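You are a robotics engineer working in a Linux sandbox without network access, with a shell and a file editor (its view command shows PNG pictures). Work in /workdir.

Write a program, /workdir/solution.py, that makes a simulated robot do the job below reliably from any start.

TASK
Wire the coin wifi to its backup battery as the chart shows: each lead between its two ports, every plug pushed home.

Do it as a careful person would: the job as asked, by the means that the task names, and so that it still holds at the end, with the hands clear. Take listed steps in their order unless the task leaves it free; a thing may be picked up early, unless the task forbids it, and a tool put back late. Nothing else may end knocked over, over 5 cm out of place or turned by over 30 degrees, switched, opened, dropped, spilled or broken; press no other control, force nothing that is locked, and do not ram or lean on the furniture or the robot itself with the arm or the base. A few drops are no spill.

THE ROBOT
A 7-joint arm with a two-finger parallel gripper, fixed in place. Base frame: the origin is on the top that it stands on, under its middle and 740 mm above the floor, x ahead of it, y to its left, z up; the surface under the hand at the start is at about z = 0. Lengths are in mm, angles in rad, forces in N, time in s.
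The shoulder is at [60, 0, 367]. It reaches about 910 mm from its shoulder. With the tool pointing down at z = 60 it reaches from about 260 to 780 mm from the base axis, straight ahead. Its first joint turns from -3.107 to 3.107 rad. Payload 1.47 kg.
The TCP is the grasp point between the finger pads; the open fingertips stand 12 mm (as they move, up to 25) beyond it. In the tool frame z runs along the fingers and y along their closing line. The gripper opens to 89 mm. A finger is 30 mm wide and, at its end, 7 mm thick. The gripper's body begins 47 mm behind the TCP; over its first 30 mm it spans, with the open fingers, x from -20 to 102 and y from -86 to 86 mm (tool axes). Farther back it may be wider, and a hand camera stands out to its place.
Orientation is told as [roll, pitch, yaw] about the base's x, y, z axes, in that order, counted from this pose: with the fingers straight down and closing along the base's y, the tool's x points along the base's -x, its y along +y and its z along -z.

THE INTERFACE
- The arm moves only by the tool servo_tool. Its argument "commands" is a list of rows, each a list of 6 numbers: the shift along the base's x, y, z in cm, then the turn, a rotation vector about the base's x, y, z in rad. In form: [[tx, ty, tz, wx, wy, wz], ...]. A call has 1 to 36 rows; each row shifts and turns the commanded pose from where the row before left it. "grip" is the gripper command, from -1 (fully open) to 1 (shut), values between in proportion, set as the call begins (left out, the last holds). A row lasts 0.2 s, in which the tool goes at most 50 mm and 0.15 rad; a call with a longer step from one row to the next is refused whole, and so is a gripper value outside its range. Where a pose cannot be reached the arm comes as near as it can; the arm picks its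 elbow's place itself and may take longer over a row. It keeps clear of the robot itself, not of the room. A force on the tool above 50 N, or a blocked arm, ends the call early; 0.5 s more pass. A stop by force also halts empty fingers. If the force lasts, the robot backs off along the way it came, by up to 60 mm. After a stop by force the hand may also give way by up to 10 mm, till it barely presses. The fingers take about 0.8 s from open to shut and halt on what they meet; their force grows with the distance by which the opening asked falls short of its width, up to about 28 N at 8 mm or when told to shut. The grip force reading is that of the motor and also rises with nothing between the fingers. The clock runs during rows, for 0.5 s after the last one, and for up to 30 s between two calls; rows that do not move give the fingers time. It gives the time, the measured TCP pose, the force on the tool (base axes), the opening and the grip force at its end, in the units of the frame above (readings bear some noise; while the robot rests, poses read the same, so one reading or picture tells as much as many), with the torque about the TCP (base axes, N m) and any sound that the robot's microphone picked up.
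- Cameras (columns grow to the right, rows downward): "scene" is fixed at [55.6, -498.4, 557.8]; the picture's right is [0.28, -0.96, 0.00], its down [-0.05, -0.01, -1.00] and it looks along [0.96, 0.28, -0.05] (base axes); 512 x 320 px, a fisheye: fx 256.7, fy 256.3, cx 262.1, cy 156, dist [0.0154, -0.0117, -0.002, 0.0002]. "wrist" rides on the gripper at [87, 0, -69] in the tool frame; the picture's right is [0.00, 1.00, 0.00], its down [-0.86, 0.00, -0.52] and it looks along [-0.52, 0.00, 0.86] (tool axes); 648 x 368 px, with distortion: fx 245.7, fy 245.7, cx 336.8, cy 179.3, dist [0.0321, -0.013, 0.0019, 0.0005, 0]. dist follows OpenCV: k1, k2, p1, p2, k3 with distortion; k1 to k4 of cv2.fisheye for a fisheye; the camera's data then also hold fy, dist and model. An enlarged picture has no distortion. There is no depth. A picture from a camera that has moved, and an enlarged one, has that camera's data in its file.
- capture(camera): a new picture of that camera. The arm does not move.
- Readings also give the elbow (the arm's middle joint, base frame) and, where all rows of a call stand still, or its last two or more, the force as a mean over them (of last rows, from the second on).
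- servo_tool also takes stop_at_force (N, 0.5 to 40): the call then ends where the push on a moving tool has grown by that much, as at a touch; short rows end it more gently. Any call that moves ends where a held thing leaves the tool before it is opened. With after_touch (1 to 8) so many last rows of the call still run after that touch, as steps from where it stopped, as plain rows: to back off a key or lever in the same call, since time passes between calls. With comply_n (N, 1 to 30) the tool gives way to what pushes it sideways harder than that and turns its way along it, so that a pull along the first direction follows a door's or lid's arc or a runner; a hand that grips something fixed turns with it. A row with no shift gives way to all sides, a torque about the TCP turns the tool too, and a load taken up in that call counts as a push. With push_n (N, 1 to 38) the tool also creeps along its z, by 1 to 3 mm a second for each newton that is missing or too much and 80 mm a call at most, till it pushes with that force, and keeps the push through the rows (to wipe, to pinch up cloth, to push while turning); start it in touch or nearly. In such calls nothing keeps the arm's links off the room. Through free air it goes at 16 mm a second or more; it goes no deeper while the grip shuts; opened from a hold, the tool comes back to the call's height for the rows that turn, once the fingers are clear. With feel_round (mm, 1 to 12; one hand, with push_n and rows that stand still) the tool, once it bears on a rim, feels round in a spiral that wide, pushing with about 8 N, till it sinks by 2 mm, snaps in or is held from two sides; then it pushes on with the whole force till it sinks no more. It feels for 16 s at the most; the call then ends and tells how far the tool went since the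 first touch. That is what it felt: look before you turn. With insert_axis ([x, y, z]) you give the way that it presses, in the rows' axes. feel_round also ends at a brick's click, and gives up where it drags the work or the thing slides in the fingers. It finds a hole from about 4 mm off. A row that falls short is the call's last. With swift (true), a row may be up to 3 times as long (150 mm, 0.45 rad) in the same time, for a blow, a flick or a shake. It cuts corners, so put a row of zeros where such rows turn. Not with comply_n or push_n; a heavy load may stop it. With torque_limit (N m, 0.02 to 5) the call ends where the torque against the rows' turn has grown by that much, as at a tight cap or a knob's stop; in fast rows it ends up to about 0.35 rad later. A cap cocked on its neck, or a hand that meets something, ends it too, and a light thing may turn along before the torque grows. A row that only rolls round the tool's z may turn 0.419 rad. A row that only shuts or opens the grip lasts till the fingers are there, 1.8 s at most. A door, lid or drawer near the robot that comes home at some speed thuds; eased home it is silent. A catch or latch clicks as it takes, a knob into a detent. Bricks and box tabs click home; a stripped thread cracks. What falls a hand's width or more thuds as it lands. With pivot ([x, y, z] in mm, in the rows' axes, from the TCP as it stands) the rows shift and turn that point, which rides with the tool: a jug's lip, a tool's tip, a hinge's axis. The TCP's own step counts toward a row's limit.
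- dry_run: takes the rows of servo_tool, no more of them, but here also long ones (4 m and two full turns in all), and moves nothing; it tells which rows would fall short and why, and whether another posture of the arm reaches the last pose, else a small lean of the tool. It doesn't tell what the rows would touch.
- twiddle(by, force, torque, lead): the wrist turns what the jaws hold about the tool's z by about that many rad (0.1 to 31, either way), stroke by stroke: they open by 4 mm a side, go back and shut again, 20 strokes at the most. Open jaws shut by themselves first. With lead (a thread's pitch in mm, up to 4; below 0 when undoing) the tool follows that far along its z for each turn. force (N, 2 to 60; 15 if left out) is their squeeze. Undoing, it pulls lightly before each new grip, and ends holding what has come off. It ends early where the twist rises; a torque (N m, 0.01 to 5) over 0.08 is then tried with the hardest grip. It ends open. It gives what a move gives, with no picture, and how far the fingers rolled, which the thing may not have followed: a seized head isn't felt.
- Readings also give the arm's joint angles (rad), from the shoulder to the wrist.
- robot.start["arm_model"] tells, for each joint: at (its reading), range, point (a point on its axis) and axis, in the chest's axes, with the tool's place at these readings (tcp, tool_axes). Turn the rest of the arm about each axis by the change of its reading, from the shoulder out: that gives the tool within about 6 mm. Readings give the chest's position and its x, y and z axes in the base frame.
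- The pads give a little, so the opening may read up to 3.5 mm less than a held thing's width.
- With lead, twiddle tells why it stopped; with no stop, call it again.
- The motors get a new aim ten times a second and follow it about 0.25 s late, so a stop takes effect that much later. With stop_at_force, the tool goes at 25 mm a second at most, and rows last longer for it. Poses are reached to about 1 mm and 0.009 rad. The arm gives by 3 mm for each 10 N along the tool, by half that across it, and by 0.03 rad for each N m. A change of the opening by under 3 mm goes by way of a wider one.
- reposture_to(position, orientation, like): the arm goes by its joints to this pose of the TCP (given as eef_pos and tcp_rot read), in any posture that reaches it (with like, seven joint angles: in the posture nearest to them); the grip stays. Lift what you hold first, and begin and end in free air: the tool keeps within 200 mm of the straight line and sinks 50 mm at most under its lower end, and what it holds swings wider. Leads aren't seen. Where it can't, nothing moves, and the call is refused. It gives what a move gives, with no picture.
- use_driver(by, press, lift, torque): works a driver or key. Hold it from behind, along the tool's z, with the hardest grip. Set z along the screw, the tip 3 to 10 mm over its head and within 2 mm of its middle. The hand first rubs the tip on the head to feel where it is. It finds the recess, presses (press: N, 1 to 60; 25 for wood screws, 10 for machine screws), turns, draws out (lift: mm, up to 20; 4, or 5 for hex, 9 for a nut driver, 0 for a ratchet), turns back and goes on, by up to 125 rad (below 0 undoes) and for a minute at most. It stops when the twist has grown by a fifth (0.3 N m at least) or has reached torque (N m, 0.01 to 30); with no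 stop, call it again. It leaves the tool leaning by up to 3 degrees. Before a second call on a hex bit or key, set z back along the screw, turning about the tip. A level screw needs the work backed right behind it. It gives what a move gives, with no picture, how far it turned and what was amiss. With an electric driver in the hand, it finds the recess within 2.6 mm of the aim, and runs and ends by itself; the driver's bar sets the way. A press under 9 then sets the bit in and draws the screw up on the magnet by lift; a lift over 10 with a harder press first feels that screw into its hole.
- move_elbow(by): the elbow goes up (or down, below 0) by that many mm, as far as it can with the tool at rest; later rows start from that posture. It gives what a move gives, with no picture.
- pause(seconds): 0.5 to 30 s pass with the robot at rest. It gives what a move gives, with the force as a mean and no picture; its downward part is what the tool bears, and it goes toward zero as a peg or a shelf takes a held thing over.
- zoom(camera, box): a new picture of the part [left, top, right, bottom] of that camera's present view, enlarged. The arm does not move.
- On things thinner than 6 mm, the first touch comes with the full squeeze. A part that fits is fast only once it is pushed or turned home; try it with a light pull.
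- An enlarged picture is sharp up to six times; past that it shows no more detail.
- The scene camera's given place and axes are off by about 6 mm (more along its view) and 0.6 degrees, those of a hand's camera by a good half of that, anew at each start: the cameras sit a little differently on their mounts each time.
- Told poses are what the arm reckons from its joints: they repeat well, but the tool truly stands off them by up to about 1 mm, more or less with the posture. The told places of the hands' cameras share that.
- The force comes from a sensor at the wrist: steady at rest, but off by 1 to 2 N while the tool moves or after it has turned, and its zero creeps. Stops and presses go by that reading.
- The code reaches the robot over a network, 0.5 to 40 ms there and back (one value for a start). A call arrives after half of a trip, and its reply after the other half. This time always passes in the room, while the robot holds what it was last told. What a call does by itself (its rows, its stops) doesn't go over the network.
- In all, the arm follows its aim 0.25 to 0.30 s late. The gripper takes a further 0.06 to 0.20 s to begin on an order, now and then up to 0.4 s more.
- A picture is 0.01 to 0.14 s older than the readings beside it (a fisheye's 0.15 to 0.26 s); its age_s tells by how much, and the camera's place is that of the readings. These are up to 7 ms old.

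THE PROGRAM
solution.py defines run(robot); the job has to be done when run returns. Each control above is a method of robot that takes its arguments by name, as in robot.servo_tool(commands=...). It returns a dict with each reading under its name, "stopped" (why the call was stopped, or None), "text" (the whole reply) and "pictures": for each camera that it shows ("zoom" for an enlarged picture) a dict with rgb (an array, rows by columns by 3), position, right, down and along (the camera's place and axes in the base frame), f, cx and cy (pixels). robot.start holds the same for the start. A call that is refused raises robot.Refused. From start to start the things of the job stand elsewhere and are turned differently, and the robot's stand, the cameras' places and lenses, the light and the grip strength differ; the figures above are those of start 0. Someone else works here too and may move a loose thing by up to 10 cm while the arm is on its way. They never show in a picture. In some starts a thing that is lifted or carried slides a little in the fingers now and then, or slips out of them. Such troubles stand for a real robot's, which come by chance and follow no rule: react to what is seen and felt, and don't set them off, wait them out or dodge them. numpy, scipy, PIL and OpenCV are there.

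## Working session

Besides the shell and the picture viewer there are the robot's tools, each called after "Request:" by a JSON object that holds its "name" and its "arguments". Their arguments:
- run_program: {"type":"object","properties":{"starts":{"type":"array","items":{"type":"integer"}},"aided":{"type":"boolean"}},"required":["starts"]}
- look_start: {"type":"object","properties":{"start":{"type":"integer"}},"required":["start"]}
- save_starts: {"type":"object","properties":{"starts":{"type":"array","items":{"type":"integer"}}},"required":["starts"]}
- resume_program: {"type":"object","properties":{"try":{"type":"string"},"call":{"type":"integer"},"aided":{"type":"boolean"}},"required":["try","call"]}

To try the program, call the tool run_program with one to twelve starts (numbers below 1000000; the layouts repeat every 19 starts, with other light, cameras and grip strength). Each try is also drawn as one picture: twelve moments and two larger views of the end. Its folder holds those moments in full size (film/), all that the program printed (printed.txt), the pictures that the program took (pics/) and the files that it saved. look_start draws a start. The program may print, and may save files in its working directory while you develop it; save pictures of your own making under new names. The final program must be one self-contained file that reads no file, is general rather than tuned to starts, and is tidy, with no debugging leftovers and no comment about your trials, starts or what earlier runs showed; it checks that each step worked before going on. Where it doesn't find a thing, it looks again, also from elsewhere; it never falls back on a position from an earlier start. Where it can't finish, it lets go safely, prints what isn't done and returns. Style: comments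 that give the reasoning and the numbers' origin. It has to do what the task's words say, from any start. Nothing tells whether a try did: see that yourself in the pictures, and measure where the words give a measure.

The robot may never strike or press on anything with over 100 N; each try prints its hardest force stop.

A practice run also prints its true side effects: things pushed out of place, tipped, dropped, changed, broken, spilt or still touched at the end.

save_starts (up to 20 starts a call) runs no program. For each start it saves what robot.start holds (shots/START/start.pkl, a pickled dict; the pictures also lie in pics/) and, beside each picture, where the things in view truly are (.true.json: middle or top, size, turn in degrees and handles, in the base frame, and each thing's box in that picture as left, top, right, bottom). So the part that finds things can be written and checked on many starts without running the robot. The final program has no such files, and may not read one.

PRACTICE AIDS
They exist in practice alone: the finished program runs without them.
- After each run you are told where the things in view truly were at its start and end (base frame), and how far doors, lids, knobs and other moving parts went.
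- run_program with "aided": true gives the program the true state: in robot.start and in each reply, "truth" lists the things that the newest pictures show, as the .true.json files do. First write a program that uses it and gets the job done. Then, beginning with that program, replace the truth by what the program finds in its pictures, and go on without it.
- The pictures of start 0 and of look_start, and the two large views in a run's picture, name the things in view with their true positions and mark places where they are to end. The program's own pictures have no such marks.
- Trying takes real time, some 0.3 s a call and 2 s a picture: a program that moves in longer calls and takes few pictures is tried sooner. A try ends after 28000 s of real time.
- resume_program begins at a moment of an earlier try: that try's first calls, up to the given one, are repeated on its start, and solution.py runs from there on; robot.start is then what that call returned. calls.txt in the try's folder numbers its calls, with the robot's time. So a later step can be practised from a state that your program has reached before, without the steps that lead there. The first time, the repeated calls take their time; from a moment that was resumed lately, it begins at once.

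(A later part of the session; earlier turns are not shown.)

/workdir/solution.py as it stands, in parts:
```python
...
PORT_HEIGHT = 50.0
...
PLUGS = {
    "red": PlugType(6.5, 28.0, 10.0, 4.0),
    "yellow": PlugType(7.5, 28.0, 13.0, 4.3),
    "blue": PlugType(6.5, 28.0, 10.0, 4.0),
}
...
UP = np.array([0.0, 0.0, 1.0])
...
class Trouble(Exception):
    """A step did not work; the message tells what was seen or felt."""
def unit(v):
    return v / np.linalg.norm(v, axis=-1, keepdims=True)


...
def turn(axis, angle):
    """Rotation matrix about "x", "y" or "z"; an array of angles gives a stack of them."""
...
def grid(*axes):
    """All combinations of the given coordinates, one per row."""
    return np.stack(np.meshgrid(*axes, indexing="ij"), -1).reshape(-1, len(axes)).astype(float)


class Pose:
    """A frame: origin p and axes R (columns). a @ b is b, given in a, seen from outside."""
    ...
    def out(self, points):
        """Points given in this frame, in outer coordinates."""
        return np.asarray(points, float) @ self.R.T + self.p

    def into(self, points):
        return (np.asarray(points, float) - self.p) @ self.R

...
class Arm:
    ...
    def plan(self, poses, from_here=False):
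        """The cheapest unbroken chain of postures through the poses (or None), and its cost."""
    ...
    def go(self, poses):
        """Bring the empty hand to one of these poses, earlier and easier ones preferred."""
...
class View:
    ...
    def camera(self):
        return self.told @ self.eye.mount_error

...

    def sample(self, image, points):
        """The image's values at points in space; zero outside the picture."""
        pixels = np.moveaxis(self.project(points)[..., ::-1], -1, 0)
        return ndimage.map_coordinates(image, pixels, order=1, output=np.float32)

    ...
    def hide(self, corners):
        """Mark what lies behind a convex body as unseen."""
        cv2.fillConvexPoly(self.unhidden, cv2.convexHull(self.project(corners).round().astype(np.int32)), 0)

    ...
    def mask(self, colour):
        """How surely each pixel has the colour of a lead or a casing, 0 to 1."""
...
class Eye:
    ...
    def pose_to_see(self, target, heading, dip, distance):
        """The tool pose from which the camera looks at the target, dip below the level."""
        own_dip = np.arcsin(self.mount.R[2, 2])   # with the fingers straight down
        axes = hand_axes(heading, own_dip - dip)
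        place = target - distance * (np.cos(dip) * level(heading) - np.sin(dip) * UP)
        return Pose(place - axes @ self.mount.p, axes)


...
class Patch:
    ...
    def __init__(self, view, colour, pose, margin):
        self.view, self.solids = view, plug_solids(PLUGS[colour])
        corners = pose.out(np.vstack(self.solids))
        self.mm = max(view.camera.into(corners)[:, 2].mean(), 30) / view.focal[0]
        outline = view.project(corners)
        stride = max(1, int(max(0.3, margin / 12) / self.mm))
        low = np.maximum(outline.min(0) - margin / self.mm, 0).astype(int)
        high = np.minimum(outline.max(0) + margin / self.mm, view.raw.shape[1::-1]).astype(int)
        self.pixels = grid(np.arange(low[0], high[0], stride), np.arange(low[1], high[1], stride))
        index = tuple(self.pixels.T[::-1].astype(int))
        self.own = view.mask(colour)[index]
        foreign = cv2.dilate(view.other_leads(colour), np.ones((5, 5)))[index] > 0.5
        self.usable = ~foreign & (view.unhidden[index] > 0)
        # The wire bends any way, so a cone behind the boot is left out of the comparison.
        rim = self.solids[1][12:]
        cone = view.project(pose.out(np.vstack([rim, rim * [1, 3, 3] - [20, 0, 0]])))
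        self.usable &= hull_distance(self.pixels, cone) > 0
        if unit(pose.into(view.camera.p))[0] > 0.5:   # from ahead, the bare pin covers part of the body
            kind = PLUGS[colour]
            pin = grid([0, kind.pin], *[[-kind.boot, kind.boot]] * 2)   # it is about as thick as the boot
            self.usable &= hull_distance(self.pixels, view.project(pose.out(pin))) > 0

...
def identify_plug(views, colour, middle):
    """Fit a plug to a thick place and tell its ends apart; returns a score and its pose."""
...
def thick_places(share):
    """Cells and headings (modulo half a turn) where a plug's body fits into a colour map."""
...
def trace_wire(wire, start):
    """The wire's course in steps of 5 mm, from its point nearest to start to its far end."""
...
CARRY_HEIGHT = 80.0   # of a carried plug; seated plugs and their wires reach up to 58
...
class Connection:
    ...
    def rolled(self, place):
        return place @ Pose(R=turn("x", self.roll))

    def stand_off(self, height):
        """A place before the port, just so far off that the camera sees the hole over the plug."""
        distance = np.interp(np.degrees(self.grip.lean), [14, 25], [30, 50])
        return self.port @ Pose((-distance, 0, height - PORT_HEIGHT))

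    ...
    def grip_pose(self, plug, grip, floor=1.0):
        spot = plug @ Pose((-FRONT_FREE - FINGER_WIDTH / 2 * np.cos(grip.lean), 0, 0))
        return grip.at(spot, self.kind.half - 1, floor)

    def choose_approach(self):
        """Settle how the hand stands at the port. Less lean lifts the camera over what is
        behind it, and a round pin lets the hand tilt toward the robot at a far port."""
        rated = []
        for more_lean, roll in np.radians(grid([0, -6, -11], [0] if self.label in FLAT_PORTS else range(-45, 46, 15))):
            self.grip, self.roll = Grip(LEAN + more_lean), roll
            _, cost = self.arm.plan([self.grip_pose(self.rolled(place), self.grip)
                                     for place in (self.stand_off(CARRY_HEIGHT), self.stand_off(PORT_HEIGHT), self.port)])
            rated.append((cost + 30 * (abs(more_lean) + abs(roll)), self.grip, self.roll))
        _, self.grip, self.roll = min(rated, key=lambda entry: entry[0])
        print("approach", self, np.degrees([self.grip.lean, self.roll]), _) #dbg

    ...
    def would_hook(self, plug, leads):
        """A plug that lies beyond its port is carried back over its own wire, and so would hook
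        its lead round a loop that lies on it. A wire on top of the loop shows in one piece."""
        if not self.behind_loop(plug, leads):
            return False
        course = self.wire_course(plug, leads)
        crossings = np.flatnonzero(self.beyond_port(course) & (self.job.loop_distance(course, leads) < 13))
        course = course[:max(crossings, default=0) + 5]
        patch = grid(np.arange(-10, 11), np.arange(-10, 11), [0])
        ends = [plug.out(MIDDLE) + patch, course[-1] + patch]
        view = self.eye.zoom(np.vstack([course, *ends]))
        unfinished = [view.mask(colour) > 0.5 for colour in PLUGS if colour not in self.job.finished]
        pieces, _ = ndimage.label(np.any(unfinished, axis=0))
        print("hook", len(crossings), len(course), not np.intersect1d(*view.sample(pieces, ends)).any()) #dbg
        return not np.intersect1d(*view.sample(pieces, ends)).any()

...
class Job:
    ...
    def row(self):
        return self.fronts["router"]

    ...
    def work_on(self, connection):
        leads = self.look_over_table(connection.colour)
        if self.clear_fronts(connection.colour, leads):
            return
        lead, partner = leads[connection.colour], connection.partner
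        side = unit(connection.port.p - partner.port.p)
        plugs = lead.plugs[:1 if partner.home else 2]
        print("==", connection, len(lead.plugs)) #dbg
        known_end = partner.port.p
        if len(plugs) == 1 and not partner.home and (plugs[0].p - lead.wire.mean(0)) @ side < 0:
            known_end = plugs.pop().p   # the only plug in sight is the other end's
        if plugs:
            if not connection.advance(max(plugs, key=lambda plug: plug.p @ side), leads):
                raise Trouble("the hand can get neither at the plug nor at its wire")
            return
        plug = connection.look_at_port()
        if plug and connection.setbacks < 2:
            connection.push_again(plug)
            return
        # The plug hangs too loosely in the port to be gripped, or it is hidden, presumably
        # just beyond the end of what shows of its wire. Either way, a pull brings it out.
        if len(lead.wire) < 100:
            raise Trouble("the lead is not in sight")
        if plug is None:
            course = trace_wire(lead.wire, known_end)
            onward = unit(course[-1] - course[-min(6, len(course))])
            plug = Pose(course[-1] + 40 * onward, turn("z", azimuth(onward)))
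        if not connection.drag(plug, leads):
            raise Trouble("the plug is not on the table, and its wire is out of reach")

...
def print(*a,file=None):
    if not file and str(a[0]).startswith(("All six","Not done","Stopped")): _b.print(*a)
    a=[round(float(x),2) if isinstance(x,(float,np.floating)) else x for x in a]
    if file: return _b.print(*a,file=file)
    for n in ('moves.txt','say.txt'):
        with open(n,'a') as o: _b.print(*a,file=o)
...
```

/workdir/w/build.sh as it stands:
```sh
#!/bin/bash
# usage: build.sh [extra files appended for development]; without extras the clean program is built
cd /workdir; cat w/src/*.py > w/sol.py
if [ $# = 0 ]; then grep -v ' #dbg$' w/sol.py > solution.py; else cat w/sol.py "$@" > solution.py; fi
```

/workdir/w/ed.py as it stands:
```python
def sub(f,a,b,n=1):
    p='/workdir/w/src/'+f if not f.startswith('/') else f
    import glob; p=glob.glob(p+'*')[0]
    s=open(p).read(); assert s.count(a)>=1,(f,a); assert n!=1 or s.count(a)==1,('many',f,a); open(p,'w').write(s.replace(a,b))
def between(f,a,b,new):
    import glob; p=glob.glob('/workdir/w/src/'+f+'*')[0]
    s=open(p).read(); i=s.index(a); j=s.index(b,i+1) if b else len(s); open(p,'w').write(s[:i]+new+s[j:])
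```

View /workdir/w/m.jpg

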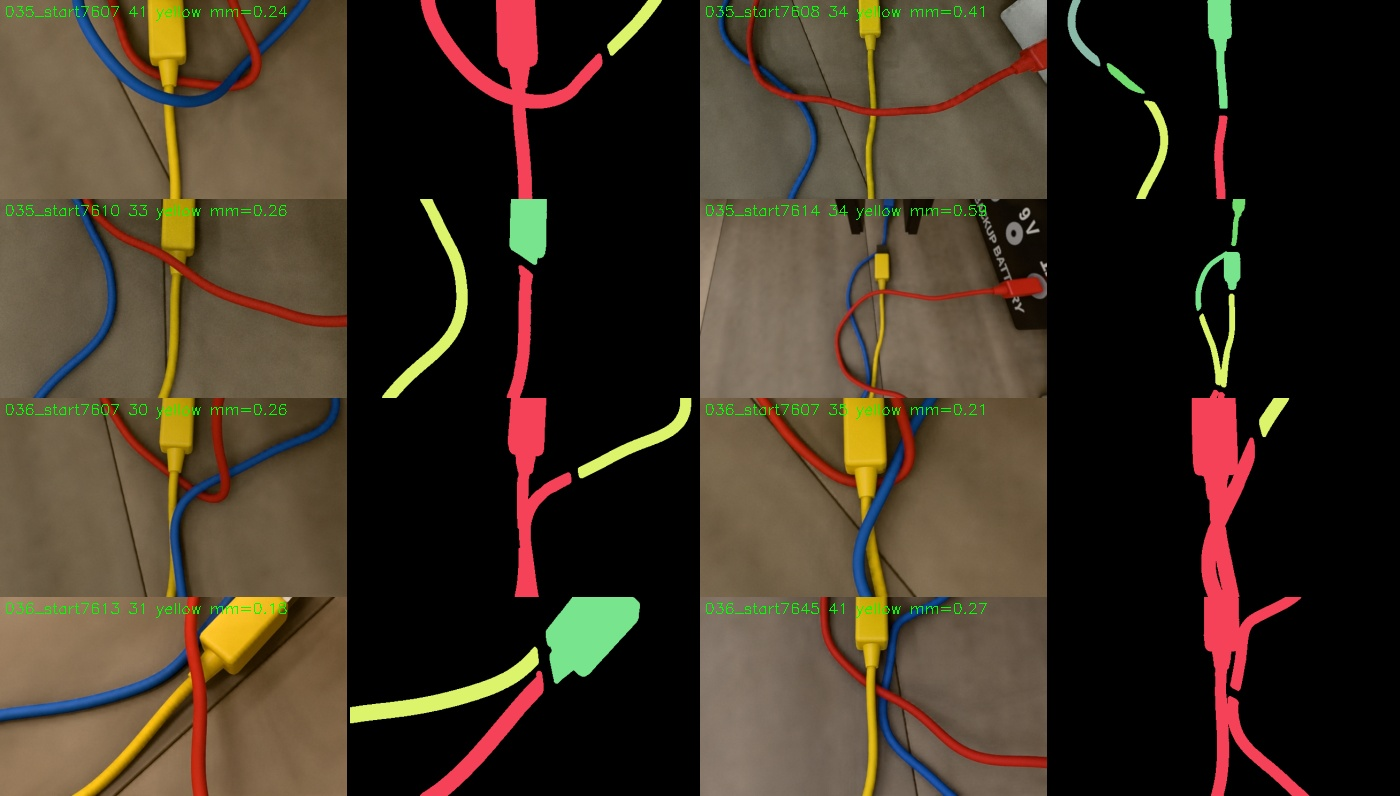

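```bash
cd /workdir/w && cp -r src src_037 && python3 - <<'E'
from ed import *
sub('i_job','''        unfinished = [view.mask(colour) > 0.5 for colour in PLUGS if colour not in self.job.finished]
        pieces, _ = ndimage.label(np.any(unfinished, axis=0))
''','''        elsewhere = np.all([view.mask(colour) < 0.5 for colour in PLUGS if colour not in self.job.finished], axis=0)
        # Growing the leads by 0.6 mm closes the seam where two colours meet, but not the gap under a loop.
        pieces, _ = ndimage.label(ndimage.distance_transform_edt(elsewhere) * view.pixel_size(plug.p) < 0.6)
''')
sub('d_view','''    def sample(self, image, points):''','''    def pixel_size(self, point):
        """How many mm a pixel spans at this point."""
        return max(self.camera.into(point)[2], 30) / self.focal[0]

    def sample(self, image, points):''')
sub('g_plug','''        self.mm = max(view.camera.into(corners)[:, 2].mean(), 30) / view.focal[0]
''','''        self.mm = view.pixel_size(corners.mean(0))
''')
E
./build.sh && awk 'length>120{print FILENAME":"FNR": "$0}' ../solution.py; python3 - <<'E'
import ast,re,collections
src=open('/workdir/solution.py').read(); t=ast.parse(src)
used=collections.Counter()
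for n in ast.walk(t):
    if isinstance(n,ast.Name) and isinstance(n.ctx,ast.Load): used[n.id]+=1
    if isinstance(n,ast.Attribute) and isinstance(n.ctx,ast.Load): used[n.attr]+=1
for n in ast.walk(t):
    if isinstance(n,(ast.FunctionDef,ast.ClassDef)) and not used[n.name] and not n.name.startswith('__'): print('unused def',n.name)
    if isinstance(n,ast.Attribute) and isinstance(n.ctx,ast.Store) and not used[n.attr]: print('unused attr',n.attr)
    if isinstance(n,ast.alias) and not used[(n.asname or n.name)]: print('unused import',n.name)
for n in t.body:
    if isinstance(n,ast.Assign):
        for x in ast.walk(n.targets[0]):
            if isinstance(x,ast.Name) and not used[x.id]: print('unused const',x.id)
for f in ast.walk(t):
    if isinstance(f,ast.FunctionDef):
        L={x.id for x in ast.walk(f) if isinstance(x,ast.Name) and isinstance(x.ctx,ast.Load)}
        S={x.id for x in ast.walk(f) if isinstance(x,ast.Name) and isinstance(x.ctx,ast.Store)}|{a.arg for a in f.args.args}
        d=S-L-{'_','self'}
        if d: print(f.name,d)
E
```

```text
../solution.py:871:             if not arm.go([eye.pose_to_see(target, front.heading + np.radians(angle), np.radians(dip), distance + farther)
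../solution.py:1062:         found = [identify_plug(views, colour, Pose(points[i, j] * [1, 1, 0] + kind.half * UP, row.R @ turn("z", heading)))
../solution.py:1293:                                      for place in (self.stand_off(CARRY_HEIGHT), self.stand_off(PORT_HEIGHT), self.port)])
../solution.py:1764:                 if self.arm.go([self.eye.pose_to_see(self.row.out((ahead, aside, 0)), self.row.heading + np.radians(turned + angle),
../solution.py:1785:             view.hide(self.fronts[name].out(grid([0, kind.depth], [-kind.width / 2, kind.width / 2], [15, kind.height])))
```

```bash
cd /workdir/w && python3 - <<'E'
from ed import *
sub('f_port','''            if not arm.go([eye.pose_to_see(target, front.heading + np.radians(angle), np.radians(dip), distance + farther)
                           for angle in sorted((-30, -15, 0, 15, 30), key=lambda a: abs(a - aside))]):
''','''            headings = front.heading + np.radians(sorted(range(-30, 31, 15), key=lambda angle: abs(angle - aside)))
            if not arm.go([eye.pose_to_see(target, heading, np.radians(dip), distance + farther)
                           for heading in headings]):
''')
sub('h_map','''        found = [identify_plug(views, colour, Pose(points[i, j] * [1, 1, 0] + kind.half * UP, row.R @ turn("z", heading)))
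                 for i, j, heading in thick_places(share)]
''','''        middles = [Pose(points[i, j] * [1, 1, 0] + kind.half * UP, row.R @ turn("z", heading))
                   for i, j, heading in thick_places(share)]
        found = [identify_plug(views, colour, middle) for middle in middles]
''')
sub('i_job','''        rated = []
        for more_lean, roll in''','''        way_in, rated = (self.stand_off(CARRY_HEIGHT), self.stand_off(PORT_HEIGHT), self.port), []
        for more_lean, roll in''')
sub('i_job','''            _, cost = self.arm.plan([self.grip_pose(self.rolled(place), self.grip)
                                     for place in (self.stand_off(CARRY_HEIGHT), self.stand_off(PORT_HEIGHT), self.port)])
''','''            _, cost = self.arm.plan([self.grip_pose(self.rolled(place), self.grip) for place in way_in])
''')
sub('i_job','''                if self.arm.go([self.eye.pose_to_see(self.row.out((ahead, aside, 0)), self.row.heading + np.radians(turned + angle),
                                                     np.radians(dip), 430)
                                for angle in (0, 25, -25, 50, -50) for dip in (64, 54)]):
''','''                headings = self.row.heading + np.radians(turned + np.array([0, 25, -25, 50, -50]))
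                if self.arm.go([self.eye.pose_to_see(self.row.out((ahead, aside, 0)), heading, np.radians(dip), 430)
                                for heading in headings for dip in (64, 54)]):
''')
sub('i_job','''            view.hide(self.fronts[name].out(grid([0, kind.depth], [-kind.width / 2, kind.width / 2], [15, kind.height])))
''','''            casing = grid([0, kind.depth], [-kind.width / 2, kind.width / 2], [15, kind.height])
            view.hide(self.fronts[name].out(casing))
''')
sub('i_job','''        if len(lead.wire) < 100:
            raise Trouble("the lead is not in sight")
        if plug is None:
            course = trace_wire(lead.wire, known_end)
            onward = unit(course[-1] - course[-min(6, len(course))])
''','''        course = trace_wire(lead.wire, known_end) if len(lead.wire) else []
        if len(course) < 20:
            raise Trouble("the lead is not in sight")
        if plug is None:
            onward = unit(course[-1] - course[-6])
''')
E
./build.sh && awk 'length>120{print FILENAME":"FNR": "$0}' ../solution.py; ./build.sh w/dbg.py; python3 -c "import ast;ast.parse(open('/workdir/solution.py').read())"
```

```text
(no output)
```

Request:
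{"name": "run_program", "arguments": {"starts": [9501,9506,9507,9508,9513,9516,9517,9518,9510,9514,9526,9509], "aided": true}}

```text
start 9501: the program ran to its end; ended at 2070 s after 1133 calls; force stops 2, the hardest at 64 N; side effects: none; picture: runs/038_start9501/film.png
truly, at the start (base frame, mm): red lead middle [626.0, 308.0, 4.0]; red plug middle [825.0, 277.0, 7.0], turned -95.0 degrees; red plug middle [436.0, 369.0, 11.0], turned -115.0 degrees; yellow lead middle [392.0, 285.0, 3.0]; yellow plug middle [575.0, 349.0, 8.0], turned -68.0 degrees; yellow plug middle [205.0, 234.0, 8.0], turned -76.0 degrees; blue lead middle [417.0, 356.0, 2.0]; blue plug middle [736.0, 392.0, 7.0], turned -84.0 degrees; blue plug middle [97.0, 321.0, 7.0], turned -84.0 degrees
truly, at the end (base frame, mm): red lead middle [690.0, 264.0, 26.0]; red plug middle [730.0, 174.0, 50.0], turned -180.0 degrees; red plug middle [605.0, 174.0, 50.0], turned 0.0 degrees; yellow lead middle [439.0, 271.0, 26.0]; yellow plug middle [495.0, 172.0, 50.0], turned 180.0 degrees; yellow plug middle [363.0, 172.0, 50.0], turned 0.0 degrees; blue lead middle [156.0, 360.0, 9.0]; blue plug middle [185.0, 401.0, 7.0], turned -138.0 degrees; blue plug middle [297.0, 174.0, 50.0], turned 0.0 degrees; wiring chart middle [562.0, -78.0, 175.0], turned -180.0 degrees
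Not done: blue lead to battery 5 V

start 9506: the program ran to its end; ended at 581 s after 381 calls; force stops 0; side effects: none; picture: runs/038_start9506/film.png
truly, at the start (base frame, mm): red lead middle [210.0, -387.0, 3.0]; red plug middle [173.0, -189.0, 7.0], turned 11.0 degrees; red plug middle [247.0, -585.0, 7.0], turned 10.0 degrees; yellow lead middle [199.0, -567.0, 4.0]; yellow plug middle [258.0, -383.0, 8.0], turned -19.0 degrees; blue lead middle [98.0, -360.0, 2.0]; blue plug middle [155.0, -44.0, 7.0], turned -10.0 degrees; wiring chart middle [531.0, -404.0, 175.0], turned -94.0 degrees
truly, at the end (base frame, mm): red lead middle [175.0, -277.0, 22.0]; red plug middle [276.0, -220.0, 50.0], turned -90.0 degrees; red plug middle [276.0, -345.0, 50.0], turned 90.0 degrees; yellow lead middle [179.0, -518.0, 26.0]; yellow plug middle [277.0, -455.0, 49.0], turned -90.0 degrees; blue lead middle [167.0, -385.0, 20.0]; blue plug middle [275.0, -120.0, 51.0], turned -89.0 degrees; wiring chart middle [531.0, -404.0, 175.0], turned -94.0 degrees
All six plugs are home.

start 9507: the program ran to its end; ended at 1716 s after 1122 calls; force stops 0; side effects: none; picture: runs/038_start9507/film.png
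truly, at the start (base frame, mm): red lead middle [154.0, -451.0, 4.0]; red plug middle [167.0, -249.0, 7.0], turned -2.0 degrees; red plug middle [142.0, -652.0, 7.0], turned -2.0 degrees; yellow lead middle [155.0, -577.0, 4.0]; yellow plug middle [194.0, -399.0, 8.0], turned -28.0 degrees; yellow plug middle [145.0, -764.0, 8.0], turned -11.0 degrees; blue lead middle [205.0, -370.0, 2.0]; blue plug middle [166.0, -51.0, 7.0], turned 7.0 degrees; blue plug middle [245.0, -690.0, 7.0], turned 7.0 degrees; wiring chart middle [557.0, -384.0, 175.0], turned -81.0 degrees
truly, at the end (base frame, mm): red lead middle [208.0, -359.0, 36.0]; red plug middle [276.0, -395.0, 50.0], turned 90.0 degrees; red plug middle [275.0, -270.0, 50.0], turned 89.0 degrees; yellow lead middle [186.0, -544.0, 27.0]; yellow plug middle [277.0, -505.0, 50.0], turned -90.0 degrees; yellow plug middle [277.0, -637.0, 50.0], turned 89.0 degrees; blue lead middle [184.0, -429.0, 20.0]; blue plug middle [276.0, -170.0, 50.0], turned -90.0 degrees; blue plug middle [276.0, -703.0, 50.0], turned 90.0 degrees; wiring chart middle [557.0, -384.0, 175.0], turned -81.0 degrees
All six plugs are home.

start 9508: the program ran to its end; ended at 572 s after 369 calls; force stops 0; side effects: none; picture: runs/038_start9508/film.png
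truly, at the start (base frame, mm): red lead middle [344.0, 276.0, 3.0]; red plug middle [156.0, 348.0, 7.0], turned 71.0 degrees; red plug middle [536.0, 213.0, 7.0], turned 72.0 degrees; yellow lead middle [524.0, 328.0, 3.0]; yellow plug middle [335.0, 292.0, 8.0], turned 100.0 degrees; yellow plug middle [713.0, 365.0, 8.0], turned 101.0 degrees; blue lead middle [278.0, 215.0, 2.0]; blue plug middle [-41.0, 256.0, 7.0], turned 83.0 degrees; blue plug middle [597.0, 175.0, 7.0], turned 83.0 degrees
truly, at the end (base frame, mm): red lead middle [299.0, 274.0, 26.0]; red plug middle [220.0, 376.0, 50.0], turned 1.0 degrees; red plug middle [345.0, 376.0, 50.0], turned -180.0 degrees; yellow lead middle [511.0, 280.0, 25.0]; yellow plug middle [455.0, 378.0, 50.0], turned 0.0 degrees; yellow plug middle [587.0, 378.0, 50.0], turned 180.0 degrees; blue lead middle [377.0, 266.0, 21.0]; blue plug middle [120.0, 376.0, 50.0], turned 0.0 degrees; wiring chart middle [399.0, 584.0, 175.0], turned 3.0 degrees
All six plugs are home.

start 9513: the program ran to its end; ended at 598 s after 377 calls; force stops 0; side effects: none; picture: runs/038_start9513/film.png
truly, at the start (base frame, mm): red lead middle [388.0, -76.0, 3.0]; red plug middle [261.0, 81.0, 7.0], turned 39.0 degrees; red plug middle [516.0, -232.0, 7.0], turned 39.0 degrees; yellow lead middle [485.0, -262.0, 3.0]; yellow plug middle [336.0, -138.0, 8.0], turned 50.0 degrees; yellow plug middle [634.0, -386.0, 8.0], turned 50.0 degrees; blue lead middle [440.0, -255.0, 4.0]; blue plug middle [201.0, -11.0, 7.0], turned 54.0 degrees; blue plug middle [719.0, -394.0, 7.0], turned 54.0 degrees; wiring chart middle [661.0, 97.0, 175.0], turned -50.0 degrees
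truly, at the end (base frame, mm): red lead middle [354.0, -110.0, 25.0]; red plug middle [386.0, 4.0, 50.0], turned -45.0 degrees; red plug middle [474.0, -84.0, 50.0], turned 135.0 degrees; yellow lead middle [524.0, -271.0, 25.0]; yellow plug middle [553.0, -161.0, 50.0], turned -45.0 degrees; yellow plug middle [647.0, -255.0, 50.0], turned 135.0 degrees; blue lead middle [411.0, -189.0, 21.0]; blue plug middle [315.0, 74.0, 50.0], turned -44.0 degrees; wiring chart middle [661.0, 97.0, 175.0], turned -50.0 degrees
All six plugs are home.

start 9516: the program ran to its end; ended at 1849 s after 773 calls; force stops 0; side effects: none; picture: runs/038_start9516/film.png
truly, at the start (base frame, mm): red lead middle [601.0, 236.0, 3.0]; red plug middle [801.0, 212.0, 7.0], turned -97.0 degrees; red plug middle [401.0, 260.0, 7.0], turned -97.0 degrees; yellow lead middle [435.0, 296.0, 5.0]; yellow plug middle [627.0, 274.0, 8.0], turned -95.0 degrees; yellow plug middle [245.0, 328.0, 8.0], turned -99.0 degrees; blue lead middle [424.0, 330.0, 3.0]; blue plug middle [742.0, 285.0, 7.0], turned -98.0 degrees; blue plug middle [105.0, 377.0, 7.0], turned -98.0 degrees
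truly, at the end (base frame, mm): red lead middle [674.0, 277.0, 27.0]; red plug middle [730.0, 174.0, 50.0], turned -180.0 degrees; red plug middle [605.0, 175.0, 51.0], turned 1.0 degrees; yellow lead middle [434.0, 272.0, 25.0]; yellow plug middle [495.0, 172.0, 50.0], turned -180.0 degrees; yellow plug middle [363.0, 172.0, 50.0], turned 0.0 degrees; blue lead middle [198.0, 345.0, 6.0]; blue plug middle [329.0, 340.0, 7.0], turned -142.0 degrees; blue plug middle [297.0, 175.0, 49.0], turned 1.0 degrees; wiring chart middle [469.0, -80.0, 175.0], turned -168.0 degrees
Not done: blue lead to battery 5 V

start 9517: the program ran to its end; ended at 440 s after 297 calls; force stops 0; side effects: none; picture: runs/038_start9517/film.png
truly, at the start (base frame, mm): red lead middle [347.0, 122.0, 3.0]; red plug middle [221.0, 280.0, 7.0], turned 39.0 degrees; red plug middle [473.0, -35.0, 7.0], turned 39.0 degrees; yellow lead middle [517.0, -189.0, 3.0]; yellow plug middle [393.0, -40.0, 8.0], turned 40.0 degrees; yellow plug middle [640.0, -338.0, 8.0], turned 39.0 degrees; blue lead middle [484.0, -192.0, 2.0]; blue plug middle [259.0, 37.0, 7.0], turned 45.0 degrees; blue plug middle [710.0, -422.0, 7.0], turned 45.0 degrees
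truly, at the end (base frame, mm): red lead middle [350.0, 38.0, 25.0]; red plug middle [386.0, 145.0, 50.0], turned -45.0 degrees; red plug middle [474.0, 57.0, 50.0], turned 135.0 degrees; yellow lead middle [524.0, -129.0, 24.0]; yellow plug middle [553.0, -20.0, 50.0], turned -45.0 degrees; yellow plug middle [647.0, -113.0, 50.0], turned 135.0 degrees; blue lead middle [423.0, -44.0, 25.0]; blue plug middle [315.0, 216.0, 50.0], turned -44.0 degrees; wiring chart middle [712.0, 177.0, 175.0], turned -53.0 degrees
All six plugs are home.

start 9518: the program ran to its end; ended at 490 s after 315 calls; force stops 0; side effects: none; picture: runs/038_start9518/film.png
truly, at the start (base frame, mm): red lead middle [439.0, 37.0, 3.0]; red plug middle [277.0, 156.0, 7.0], turned 52.0 degrees; red plug middle [607.0, -74.0, 7.0], turned 57.0 degrees; yellow lead middle [611.0, -98.0, 3.0]; yellow plug middle [481.0, 43.0, 8.0], turned 35.0 degrees; yellow plug middle [754.0, -228.0, 8.0], turned 48.0 degrees; blue lead middle [447.0, -173.0, 2.0]; blue plug middle [206.0, 40.0, 7.0], turned 49.0 degrees; blue plug middle [688.0, -387.0, 7.0], turned 49.0 degrees; wiring chart middle [690.0, 208.0, 175.0], turned -60.0 degrees
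truly, at the end (base frame, mm): red lead middle [315.0, 72.0, 25.0]; red plug middle [350.0, 181.0, 50.0], turned -45.0 degrees; red plug middle [439.0, 92.0, 50.0], turned 135.0 degrees; yellow lead middle [493.0, -97.0, 24.0]; yellow plug middle [518.0, 16.0, 50.0], turned -45.0 degrees; yellow plug middle [611.0, -78.0, 50.0], turned 135.0 degrees; blue lead middle [388.0, -14.0, 21.0]; blue plug middle [280.0, 251.0, 50.0], turned -45.0 degrees; wiring chart middle [690.0, 208.0, 175.0], turned -60.0 degrees
All six plugs are home.

start 9510: the program ran to its end; ended at 557 s after 371 calls; force stops 0; side effects: none; picture: runs/038_start9510/film.png
truly, at the start (base frame, mm): red lead middle [397.0, -57.0, 3.0]; red plug middle [253.0, 84.0, 7.0], turned 46.0 degrees; red plug middle [528.0, -209.0, 7.0], turned 34.0 degrees; yellow lead middle [510.0, -158.0, 3.0]; yellow plug middle [354.0, -54.0, 8.0], turned 46.0 degrees; yellow plug middle [679.0, -248.0, 8.0], turned 59.0 degrees; blue lead middle [337.0, -70.0, 2.0]; blue plug middle [152.0, 196.0, 7.0], turned 41.0 degrees; blue plug middle [570.0, -293.0, 7.0], turned 41.0 degrees; wiring chart middle [692.0, 84.0, 175.0], turned -46.0 degrees
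truly, at the end (base frame, mm): red lead middle [357.0, -42.0, 26.0]; red plug middle [386.0, 75.0, 50.0], turned -45.0 degrees; red plug middle [474.0, -14.0, 50.0], turned 136.0 degrees; yellow lead middle [523.0, -198.0, 24.0]; yellow plug middle [553.0, -90.0, 50.0], turned -45.0 degrees; blue lead middle [411.0, -114.0, 21.0]; blue plug middle [315.0, 145.0, 50.0], turned -44.0 degrees; wiring chart middle [692.0, 84.0, 175.0], turned -46.0 degrees
All six plugs are home.

start 9514: the program ran to its end; ended at 588 s after 379 calls; force stops 0; side effects: none; picture: runs/038_start9514/film.png
truly, at the start (base frame, mm): red lead middle [430.0, -50.0, 3.0]; red plug middle [320.0, 120.0, 7.0], turned 35.0 degrees; red plug middle [541.0, -219.0, 8.0], turned 37.0 degrees; yellow lead middle [563.0, -211.0, 3.0]; yellow plug middle [405.0, -100.0, 8.0], turned 55.0 degrees; yellow plug middle [722.0, -322.0, 8.0], turned 55.0 degrees; blue lead middle [462.0, -239.0, 2.0]; blue plug middle [297.0, 37.0, 7.0], turned 33.0 degrees; blue plug middle [648.0, -502.0, 7.0], turned 33.0 degrees; wiring chart middle [845.0, -32.0, 175.0], turned -58.0 degrees
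truly, at the end (base frame, mm): red lead middle [420.0, -101.0, 26.0]; red plug middle [456.0, 4.0, 50.0], turned -45.0 degrees; red plug middle [545.0, -85.0, 50.0], turned 135.0 degrees; yellow lead middle [595.0, -271.0, 24.0]; yellow plug middle [624.0, -161.0, 50.0], turned -45.0 degrees; yellow plug middle [718.0, -255.0, 50.0], turned 135.0 degrees; blue lead middle [496.0, -187.0, 21.0]; blue plug middle [386.0, 74.0, 50.0], turned -44.0 degrees; blue plug middle [763.0, -302.0, 50.0], turned 136.0 degrees
All six plugs are home.

start 9526: the program ran to its end; ended at 573 s after 385 calls; force stops 0; side effects: none; picture: runs/038_start9526/film.png
truly, at the start (base frame, mm): red lead middle [154.0, -451.0, 4.0]; red plug middle [167.0, -249.0, 7.0], turned -2.0 degrees; red plug middle [142.0, -652.0, 7.0], turned -2.0 degrees; yellow lead middle [155.0, -577.0, 4.0]; yellow plug middle [194.0, -399.0, 8.0], turned -28.0 degrees; yellow plug middle [145.0, -764.0, 8.0], turned -11.0 degrees; blue lead middle [205.0, -370.0, 2.0]; blue plug middle [166.0, -51.0, 7.0], turned 7.0 degrees; blue plug middle [245.0, -690.0, 7.0], turned 7.0 degrees
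truly, at the end (base frame, mm): red lead middle [177.0, -353.0, 27.0]; red plug middle [276.0, -270.0, 50.0], turned -89.0 degrees; red plug middle [276.0, -395.0, 50.0], turned 90.0 degrees; yellow lead middle [179.0, -561.0, 26.0]; yellow plug middle [277.0, -505.0, 50.0], turned -90.0 degrees; yellow plug middle [278.0, -637.0, 50.0], turned 90.0 degrees; blue lead middle [190.0, -435.0, 16.0]; blue plug middle [276.0, -170.0, 50.0], turned -90.0 degrees; blue plug middle [276.0, -703.0, 50.0], turned 90.0 degrees; wiring chart middle [557.0, -384.0, 175.0], turned -81.0 degrees
All six plugs are home.

start 9509: the program ran to its end; ended at 450 s after 295 calls; force stops 0; side effects: none; picture: runs/038_start9509/film.png
truly, at the start (base frame, mm): red lead middle [352.0, -21.0, 3.0]; red plug middle [199.0, 111.0, 7.0], turned 49.0 degrees; red plug middle [504.0, -153.0, 7.0], turned 49.0 degrees; yellow lead middle [498.0, -111.0, 3.0]; yellow plug middle [376.0, 39.0, 8.0], turned 39.0 degrees; yellow plug middle [621.0, -260.0, 8.0], turned 39.0 degrees; blue lead middle [528.0, -62.0, 2.0]; blue plug middle [325.0, 187.0, 7.0], turned 39.0 degrees; blue plug middle [730.0, -312.0, 7.0], turned 39.0 degrees
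truly, at the end (base frame, mm): red lead middle [315.0, 73.0, 23.0]; red plug middle [350.0, 181.0, 49.0], turned -45.0 degrees; red plug middle [439.0, 92.0, 50.0], turned 135.0 degrees; yellow lead middle [488.0, -93.0, 26.0]; yellow plug middle [518.0, 16.0, 50.0], turned -45.0 degrees; yellow plug middle [611.0, -78.0, 50.0], turned 135.0 degrees; blue lead middle [396.0, -1.0, 18.0]; blue plug middle [280.0, 251.0, 50.0], turned -45.0 degrees; wiring chart middle [551.0, 289.0, 175.0], turned -41.0 degrees
All six plugs are home.
```

```bash
cd /workdir/w && cat brief.sh; for s in 9501 9516; do echo "#### $s"; grep -vE "^(top|both|held|port|miss|push|cover|closed|wire|towed)" ../runs/038_start$s/say.txt | cut -c1-210 | awk '/== blue/{f=1} f||/^approach/' | head -70; done
```

```text
#!/bin/bash
sed -E 's/wrist_=[^ ]* //; s/grip_f=[^ ]* //; s/ t=[0-9.]*//; s/np.float64//g; s/finger=/g=/; s/eef_po=//; s/tcp_ro=//; s/mean f=[^ ]* //; s/^servo //; s/take_posture //; s/ \{\}//; s/stoppe=stopped//; s/  */ /g'
#### 9501
approach red lead to battery 12 V [25. 15.] 14.0
approach red lead to router POWER [25.  0.] 3.29
approach yellow lead to router LAN [25.  0.] 1.86
approach yellow lead to coin box DATA [25.  0.] 1.65
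approach blue lead to battery 5 V [ 25. -45.] inf
approach blue lead to coin box POWER [25.  0.] 1.85
== blue lead to battery 5 V 2
hemmed False covered False chain False [-233.77  200.46    6.86] 96.46
move by wire 171 Grip(lean=np.float64(0.0), roll=np.float64(0.0), flip=False) [-233.77  200.46    6.86] [-233.44   30.46    6.5 ] 
== blue lead to battery 5 V 2
hemmed False covered False chain False [-239.88   67.09    7.19] 93.92
move by wire 58 Grip(lean=np.float64(0.0), roll=np.float64(0.0), flip=False) [-239.88   67.09    7.19] [-239.79   17.09    6.5 ] 
== blue lead to battery 5 V 2
hemmed False covered False chain False [-227.84   34.99    6.84] 74.7
blue lead to battery 5 V: the hand can get neither at the plug nor at its wire
== blue lead to battery 5 V 2
hemmed False covered False chain False [-227.97   35.65    6.64] 75.35
move by wire 57 Grip(lean=np.float64(0.0), roll=np.float64(0.0), flip=False) [-227.97   35.65    6.64] [-227.88  -14.35    6.5 ] 
== blue lead to battery 5 V 2
hemmed False covered False chain False [-221.25  -14.61    6.9 ] 63.54
blue lead to battery 5 V: the hand can get neither at the plug nor at its wire
== blue lead to battery 5 V 2
hemmed False covered False chain False [-220.92  -14.22    6.54] 63.96
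blue lead to battery 5 V: the hand can get neither at the plug nor at its wire
== blue lead to battery 5 V 2
hemmed False covered False chain False [-221.62  -14.39    6.99] 62.59
blue lead to battery 5 V: the hand can get neither at the plug nor at its wire
== blue lead to battery 5 V 2
hemmed False covered False chain False [-221.05  -14.73    6.87] 63.52
blue lead to battery 5 V: the hand can get neither at the plug nor at its wire
== blue lead to coin box POWER 2
hemmed False covered False chain True [-135.94 -539.97    7.22] -97.4
blue lead to coin box POWER: a move ended early: the force on the tool passed its limit at 50 N (the readings are from after the stop); the commanded pose is now the measured one
== blue lead to coin box POWER 2
hemmed False covered False chain True [-135.2  -540.26    6.93] -96.04
blue lead to coin box POWER: a move ended early: the force on the tool passed its limit at 64 N (the readings are from after the stop); the commanded pose is now the measured one
== blue lead to coin box POWER 2
hemmed False covered False chain True [-134.78 -540.05    6.95] -97.5
move by wire 171 Grip(lean=np.float64(0.0), roll=np.float64(0.0), flip=False) [-134.78 -540.05    6.95] [-135.1  -370.05    6.5 ] 
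== blue lead to coin box POWER 2
hemmed False covered False chain True [-138.32 -419.62    7.29] -86.65
in port blue lead to coin box POWER 1.0 [-0.13  0.07  0.  ] 0.66
in port yellow lead to coin box DATA 1.0 [0.3  0.18 0.01] 0.67
in port yellow lead to router LAN 1.0 [0.37 0.18 0.01] 0.68
in port red lead to router POWER 1.0 [0.37 0.2  0.01] 0.65
in port red lead to battery 12 V 1.0 [ 0.45 -0.24 -0.05] 0.58
== blue lead to battery 5 V 1
hemmed False covered False chain False [-216.68  -15.46    6.92] 29.33
move by wire 58 Grip(lean=np.float64(0.0), roll=np.float64(0.0), flip=False) [-216.68  -15.46    6.92] [-241.6   -58.81    6.5 ] 
== blue lead to battery 5 V 1
hemmed False covered False chain False [-243.6   -56.4     7.51] 27.23
move by wire 57 Grip(lean=np.float64(0.0), roll=np.float64(0.0), flip=False) [-243.6   -56.4     7.51] [-268.51  -99.74    6.5 ] 
== blue lead to battery 5 V 1
hemmed False covered False chain False [-271.11  -95.6     7.61] 27.04
move by wire 58 Grip(lean=np.float64(0.0), roll=np.float64(0.0), flip=False) [-271.11  -95.6     7.61] [-246.03 -138.85    6.5 ] 
== blue lead to battery 5 V 1
hemmed False covered False chain False [-248.36 -135.28    7.42] 27.63
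move by wire 57 Grip(lean=np.float64(0.0), roll=np.float64(0.0), flip=False) [-248.36 -135.28    7.42] [-248.26 -185.28    6.5 ] 
== blue lead to battery 5 V 1
hemmed False covered False chain False [-251.35 -180.7     7.43] 27.16
move by wire 59 Grip(lean=np.float64(0.0), roll=np.float64(0.0), flip=False) [-251.35 -180.7     7.43] [-251.25 -230.7     6.5 ] 
== blue lead to battery 5 V 1
hemmed False covered False chain False [-253.7  -226.56    7.39] 26.56
move by wire 56 Grip(lean=np.float64(0.0), roll=np.float64(0.0), flip=False) [-253.7  -226.56    7.39] [-253.6  -276.56    6.5 ] 
== blue lead to battery 5 V 1
hemmed False covered False chain False [-256.67 -273.14    7.46] 25.93
move by wire 56 Grip(lean=np.float64(0.0), roll=np.float64(0.0), flip=False) [-256.67 -273.14    7.46] [-256.58 -323.14    6.5 ] 
== blue lead to battery 5 V 1
hemmed False covered False chain False [-262.1  -316.44    7.4 ] 25.86
move by wire 60 Grip(lean=np.float64(0.0), roll=np.float64(0.0), flip=False) [-262.1  -316.44    7.4 ] [-237.02 -359.69    6.5 ] 
#### 9516
approach red lead to battery 12 V [25. 15.] 13.96
approach red lead to router POWER [25.  0.] 3.28
approach yellow lead to router LAN [25.  0.] 1.87
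approach yellow lead to coin box DATA [25.  0.] 1.66
approach blue lead to battery 5 V [ 25. -45.] inf
approach blue lead to coin box POWER [25.  0.] 1.85
== blue lead to battery 5 V 2
hemmed False covered False chain False [-128.05  175.78    6.84] 102.52
move by wire 143 Grip(lean=np.float64(0.0), roll=np.float64(0.0), flip=False) [-128.05  175.78    6.84] [-187.99   71.82    6.5 ] 
== blue lead to battery 5 V 2
hemmed False covered True chain False [-159.19   96.03    6.74] 109.36
move by wire 58 Grip(lean=np.float64(0.0), roll=np.float64(0.0), flip=False) [-159.19   96.03    6.74] [-159.16   46.03    6.5 ] 
== blue lead to battery 5 V 2
hemmed False covered False chain False [-162.62   51.79    6.8 ] 110.61
move by wire 57 Grip(lean=np.float64(0.0), roll=np.float64(0.0), flip=False) [-162.62   51.79    6.8 ] [-187.6     8.48    6.5 ] 
== blue lead to battery 5 V 2
hemmed False covered False chain False [-191.83    9.63    6.97] 118.29
move by wire 192 Grip(lean=np.float64(0.0), roll=np.float64(0.0), flip=False) [-191.83    9.63    6.97] [-216.81  -33.68    6.5 ] 
== blue lead to battery 5 V 2
hemmed False covered False chain False [-194.45   16.55    6.9 ] 117.78
move by wire 56 Grip(lean=np.float64(0.0), roll=np.float64(0.0), flip=False) [-194.45   16.55    6.9 ] [-219.43  -26.77    6.5 ] 
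== blue lead to battery 5 V 2
hemmed False covered False chain False [-225.    -24.      6.85] 136.42
move by wire 59 Grip(lean=np.float64(0.0), roll=np.float64(0.0), flip=False) [-225.    -24.      6.85] [-224.97  -74.      6.5 ] 
== blue lead to battery 5 V 2
hemmed False covered False chain False [-223.43  -72.35    7.18] 152.69
blue lead to battery 5 V: the hand can get neither at the plug nor at its wire
== blue lead to battery 5 V 2
hemmed False covered False chain False [-223.9   -71.8     6.89] 153.2
blue lead to battery 5 V: the hand can get neither at the plug nor at its wire
== blue lead to coin box POWER 2
hemmed False covered False chain True [-201.1  -504.76    7.7 ] -44.07
in port blue lead to coin box POWER 1.0 [0.06 0.18 0.01] 0.7
in port yellow lead to coin box DATA 1.0 [0.16 0.58 0.01] 0.68
in port yellow lead to router LAN 1.0 [0.34 0.42 0.  ] 0.66
in port red lead to router POWER 1.0 [0.11 0.24 0.  ] 0.65
in port red lead to battery 12 V 1.0 [-0.7   0.11  0.03] 0.58
== blue lead to battery 5 V 1
hemmed False covered False chain False [-224.63  -69.46    6.91] 153.79
move by wire 213 Grip(lean=np.float64(0.0), roll=np.float64(0.0), flip=False) [-224.63  -69.46    6.91] [-249.61 -112.77    6.5 ] 
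blue lead to battery 5 V: the fingers missed the wire
== blue lead to battery 5 V 1
hemmed False covered False chain False [-224.5   -51.04    6.86] 150.59
blue lead to battery 5 V: the hand can get neither at the plug nor at its wire
== blue lead to battery 5 V 1
hemmed False covered False chain False [-224.73  -51.88    6.97] 149.47
blue lead to battery 5 V: the hand can get neither at the plug nor at its wire
== blue lead to battery 5 V 1
hemmed False covered False chain False [-224.41  -51.67    7.16] 150.15
blue lead to battery 5 V: the hand can get neither at the plug nor at its wire
== blue lead to battery 5 V 1
hemmed False covered False chain False [-224.67  -51.33    6.87] 150.68
blue lead to battery 5 V: the hand can get neither at the plug nor at its wire
== blue lead to battery 5 V 1
hemmed False covered False chain False [-224.76  -51.83    7.  ] 149.4
blue lead to battery 5 V: the hand can get neither at the plug nor at its wire
== blue lead to battery 5 V 1
hemmed False covered False chain False [-224.31  -51.72    7.29] 150.04
blue lead to battery 5 V: the hand can get neither at the plug nor at its wire
== blue lead to battery 5 V 1
hemmed False covered False chain False [-224.53  -51.25    6.9 ] 150.51
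blue lead to battery 5 V: the hand can get neither at the plug nor at its wire
in port blue lead to coin box POWER 1.0 [0.16 0.25 0.01] 0.7
in port yellow lead to coin box DATA 1.0 [-0.    0.45  0.01] 0.67
in port yellow lead to router LAN 1.0 [0.36 0.33 0.  ] 0.66
in port red lead to router POWER 1.0 [0.26 0.28 0.  ] 0.65
in port red lead to battery 12 V 1.0 [-0.46  0.01  0.01] 0.58
== blue lead to battery 5 V 1
hemmed False covered False chain False [-224.39  -51.84    6.94] 149.53
blue lead to battery 5 V: the hand can get neither at the plug nor at its wire
```

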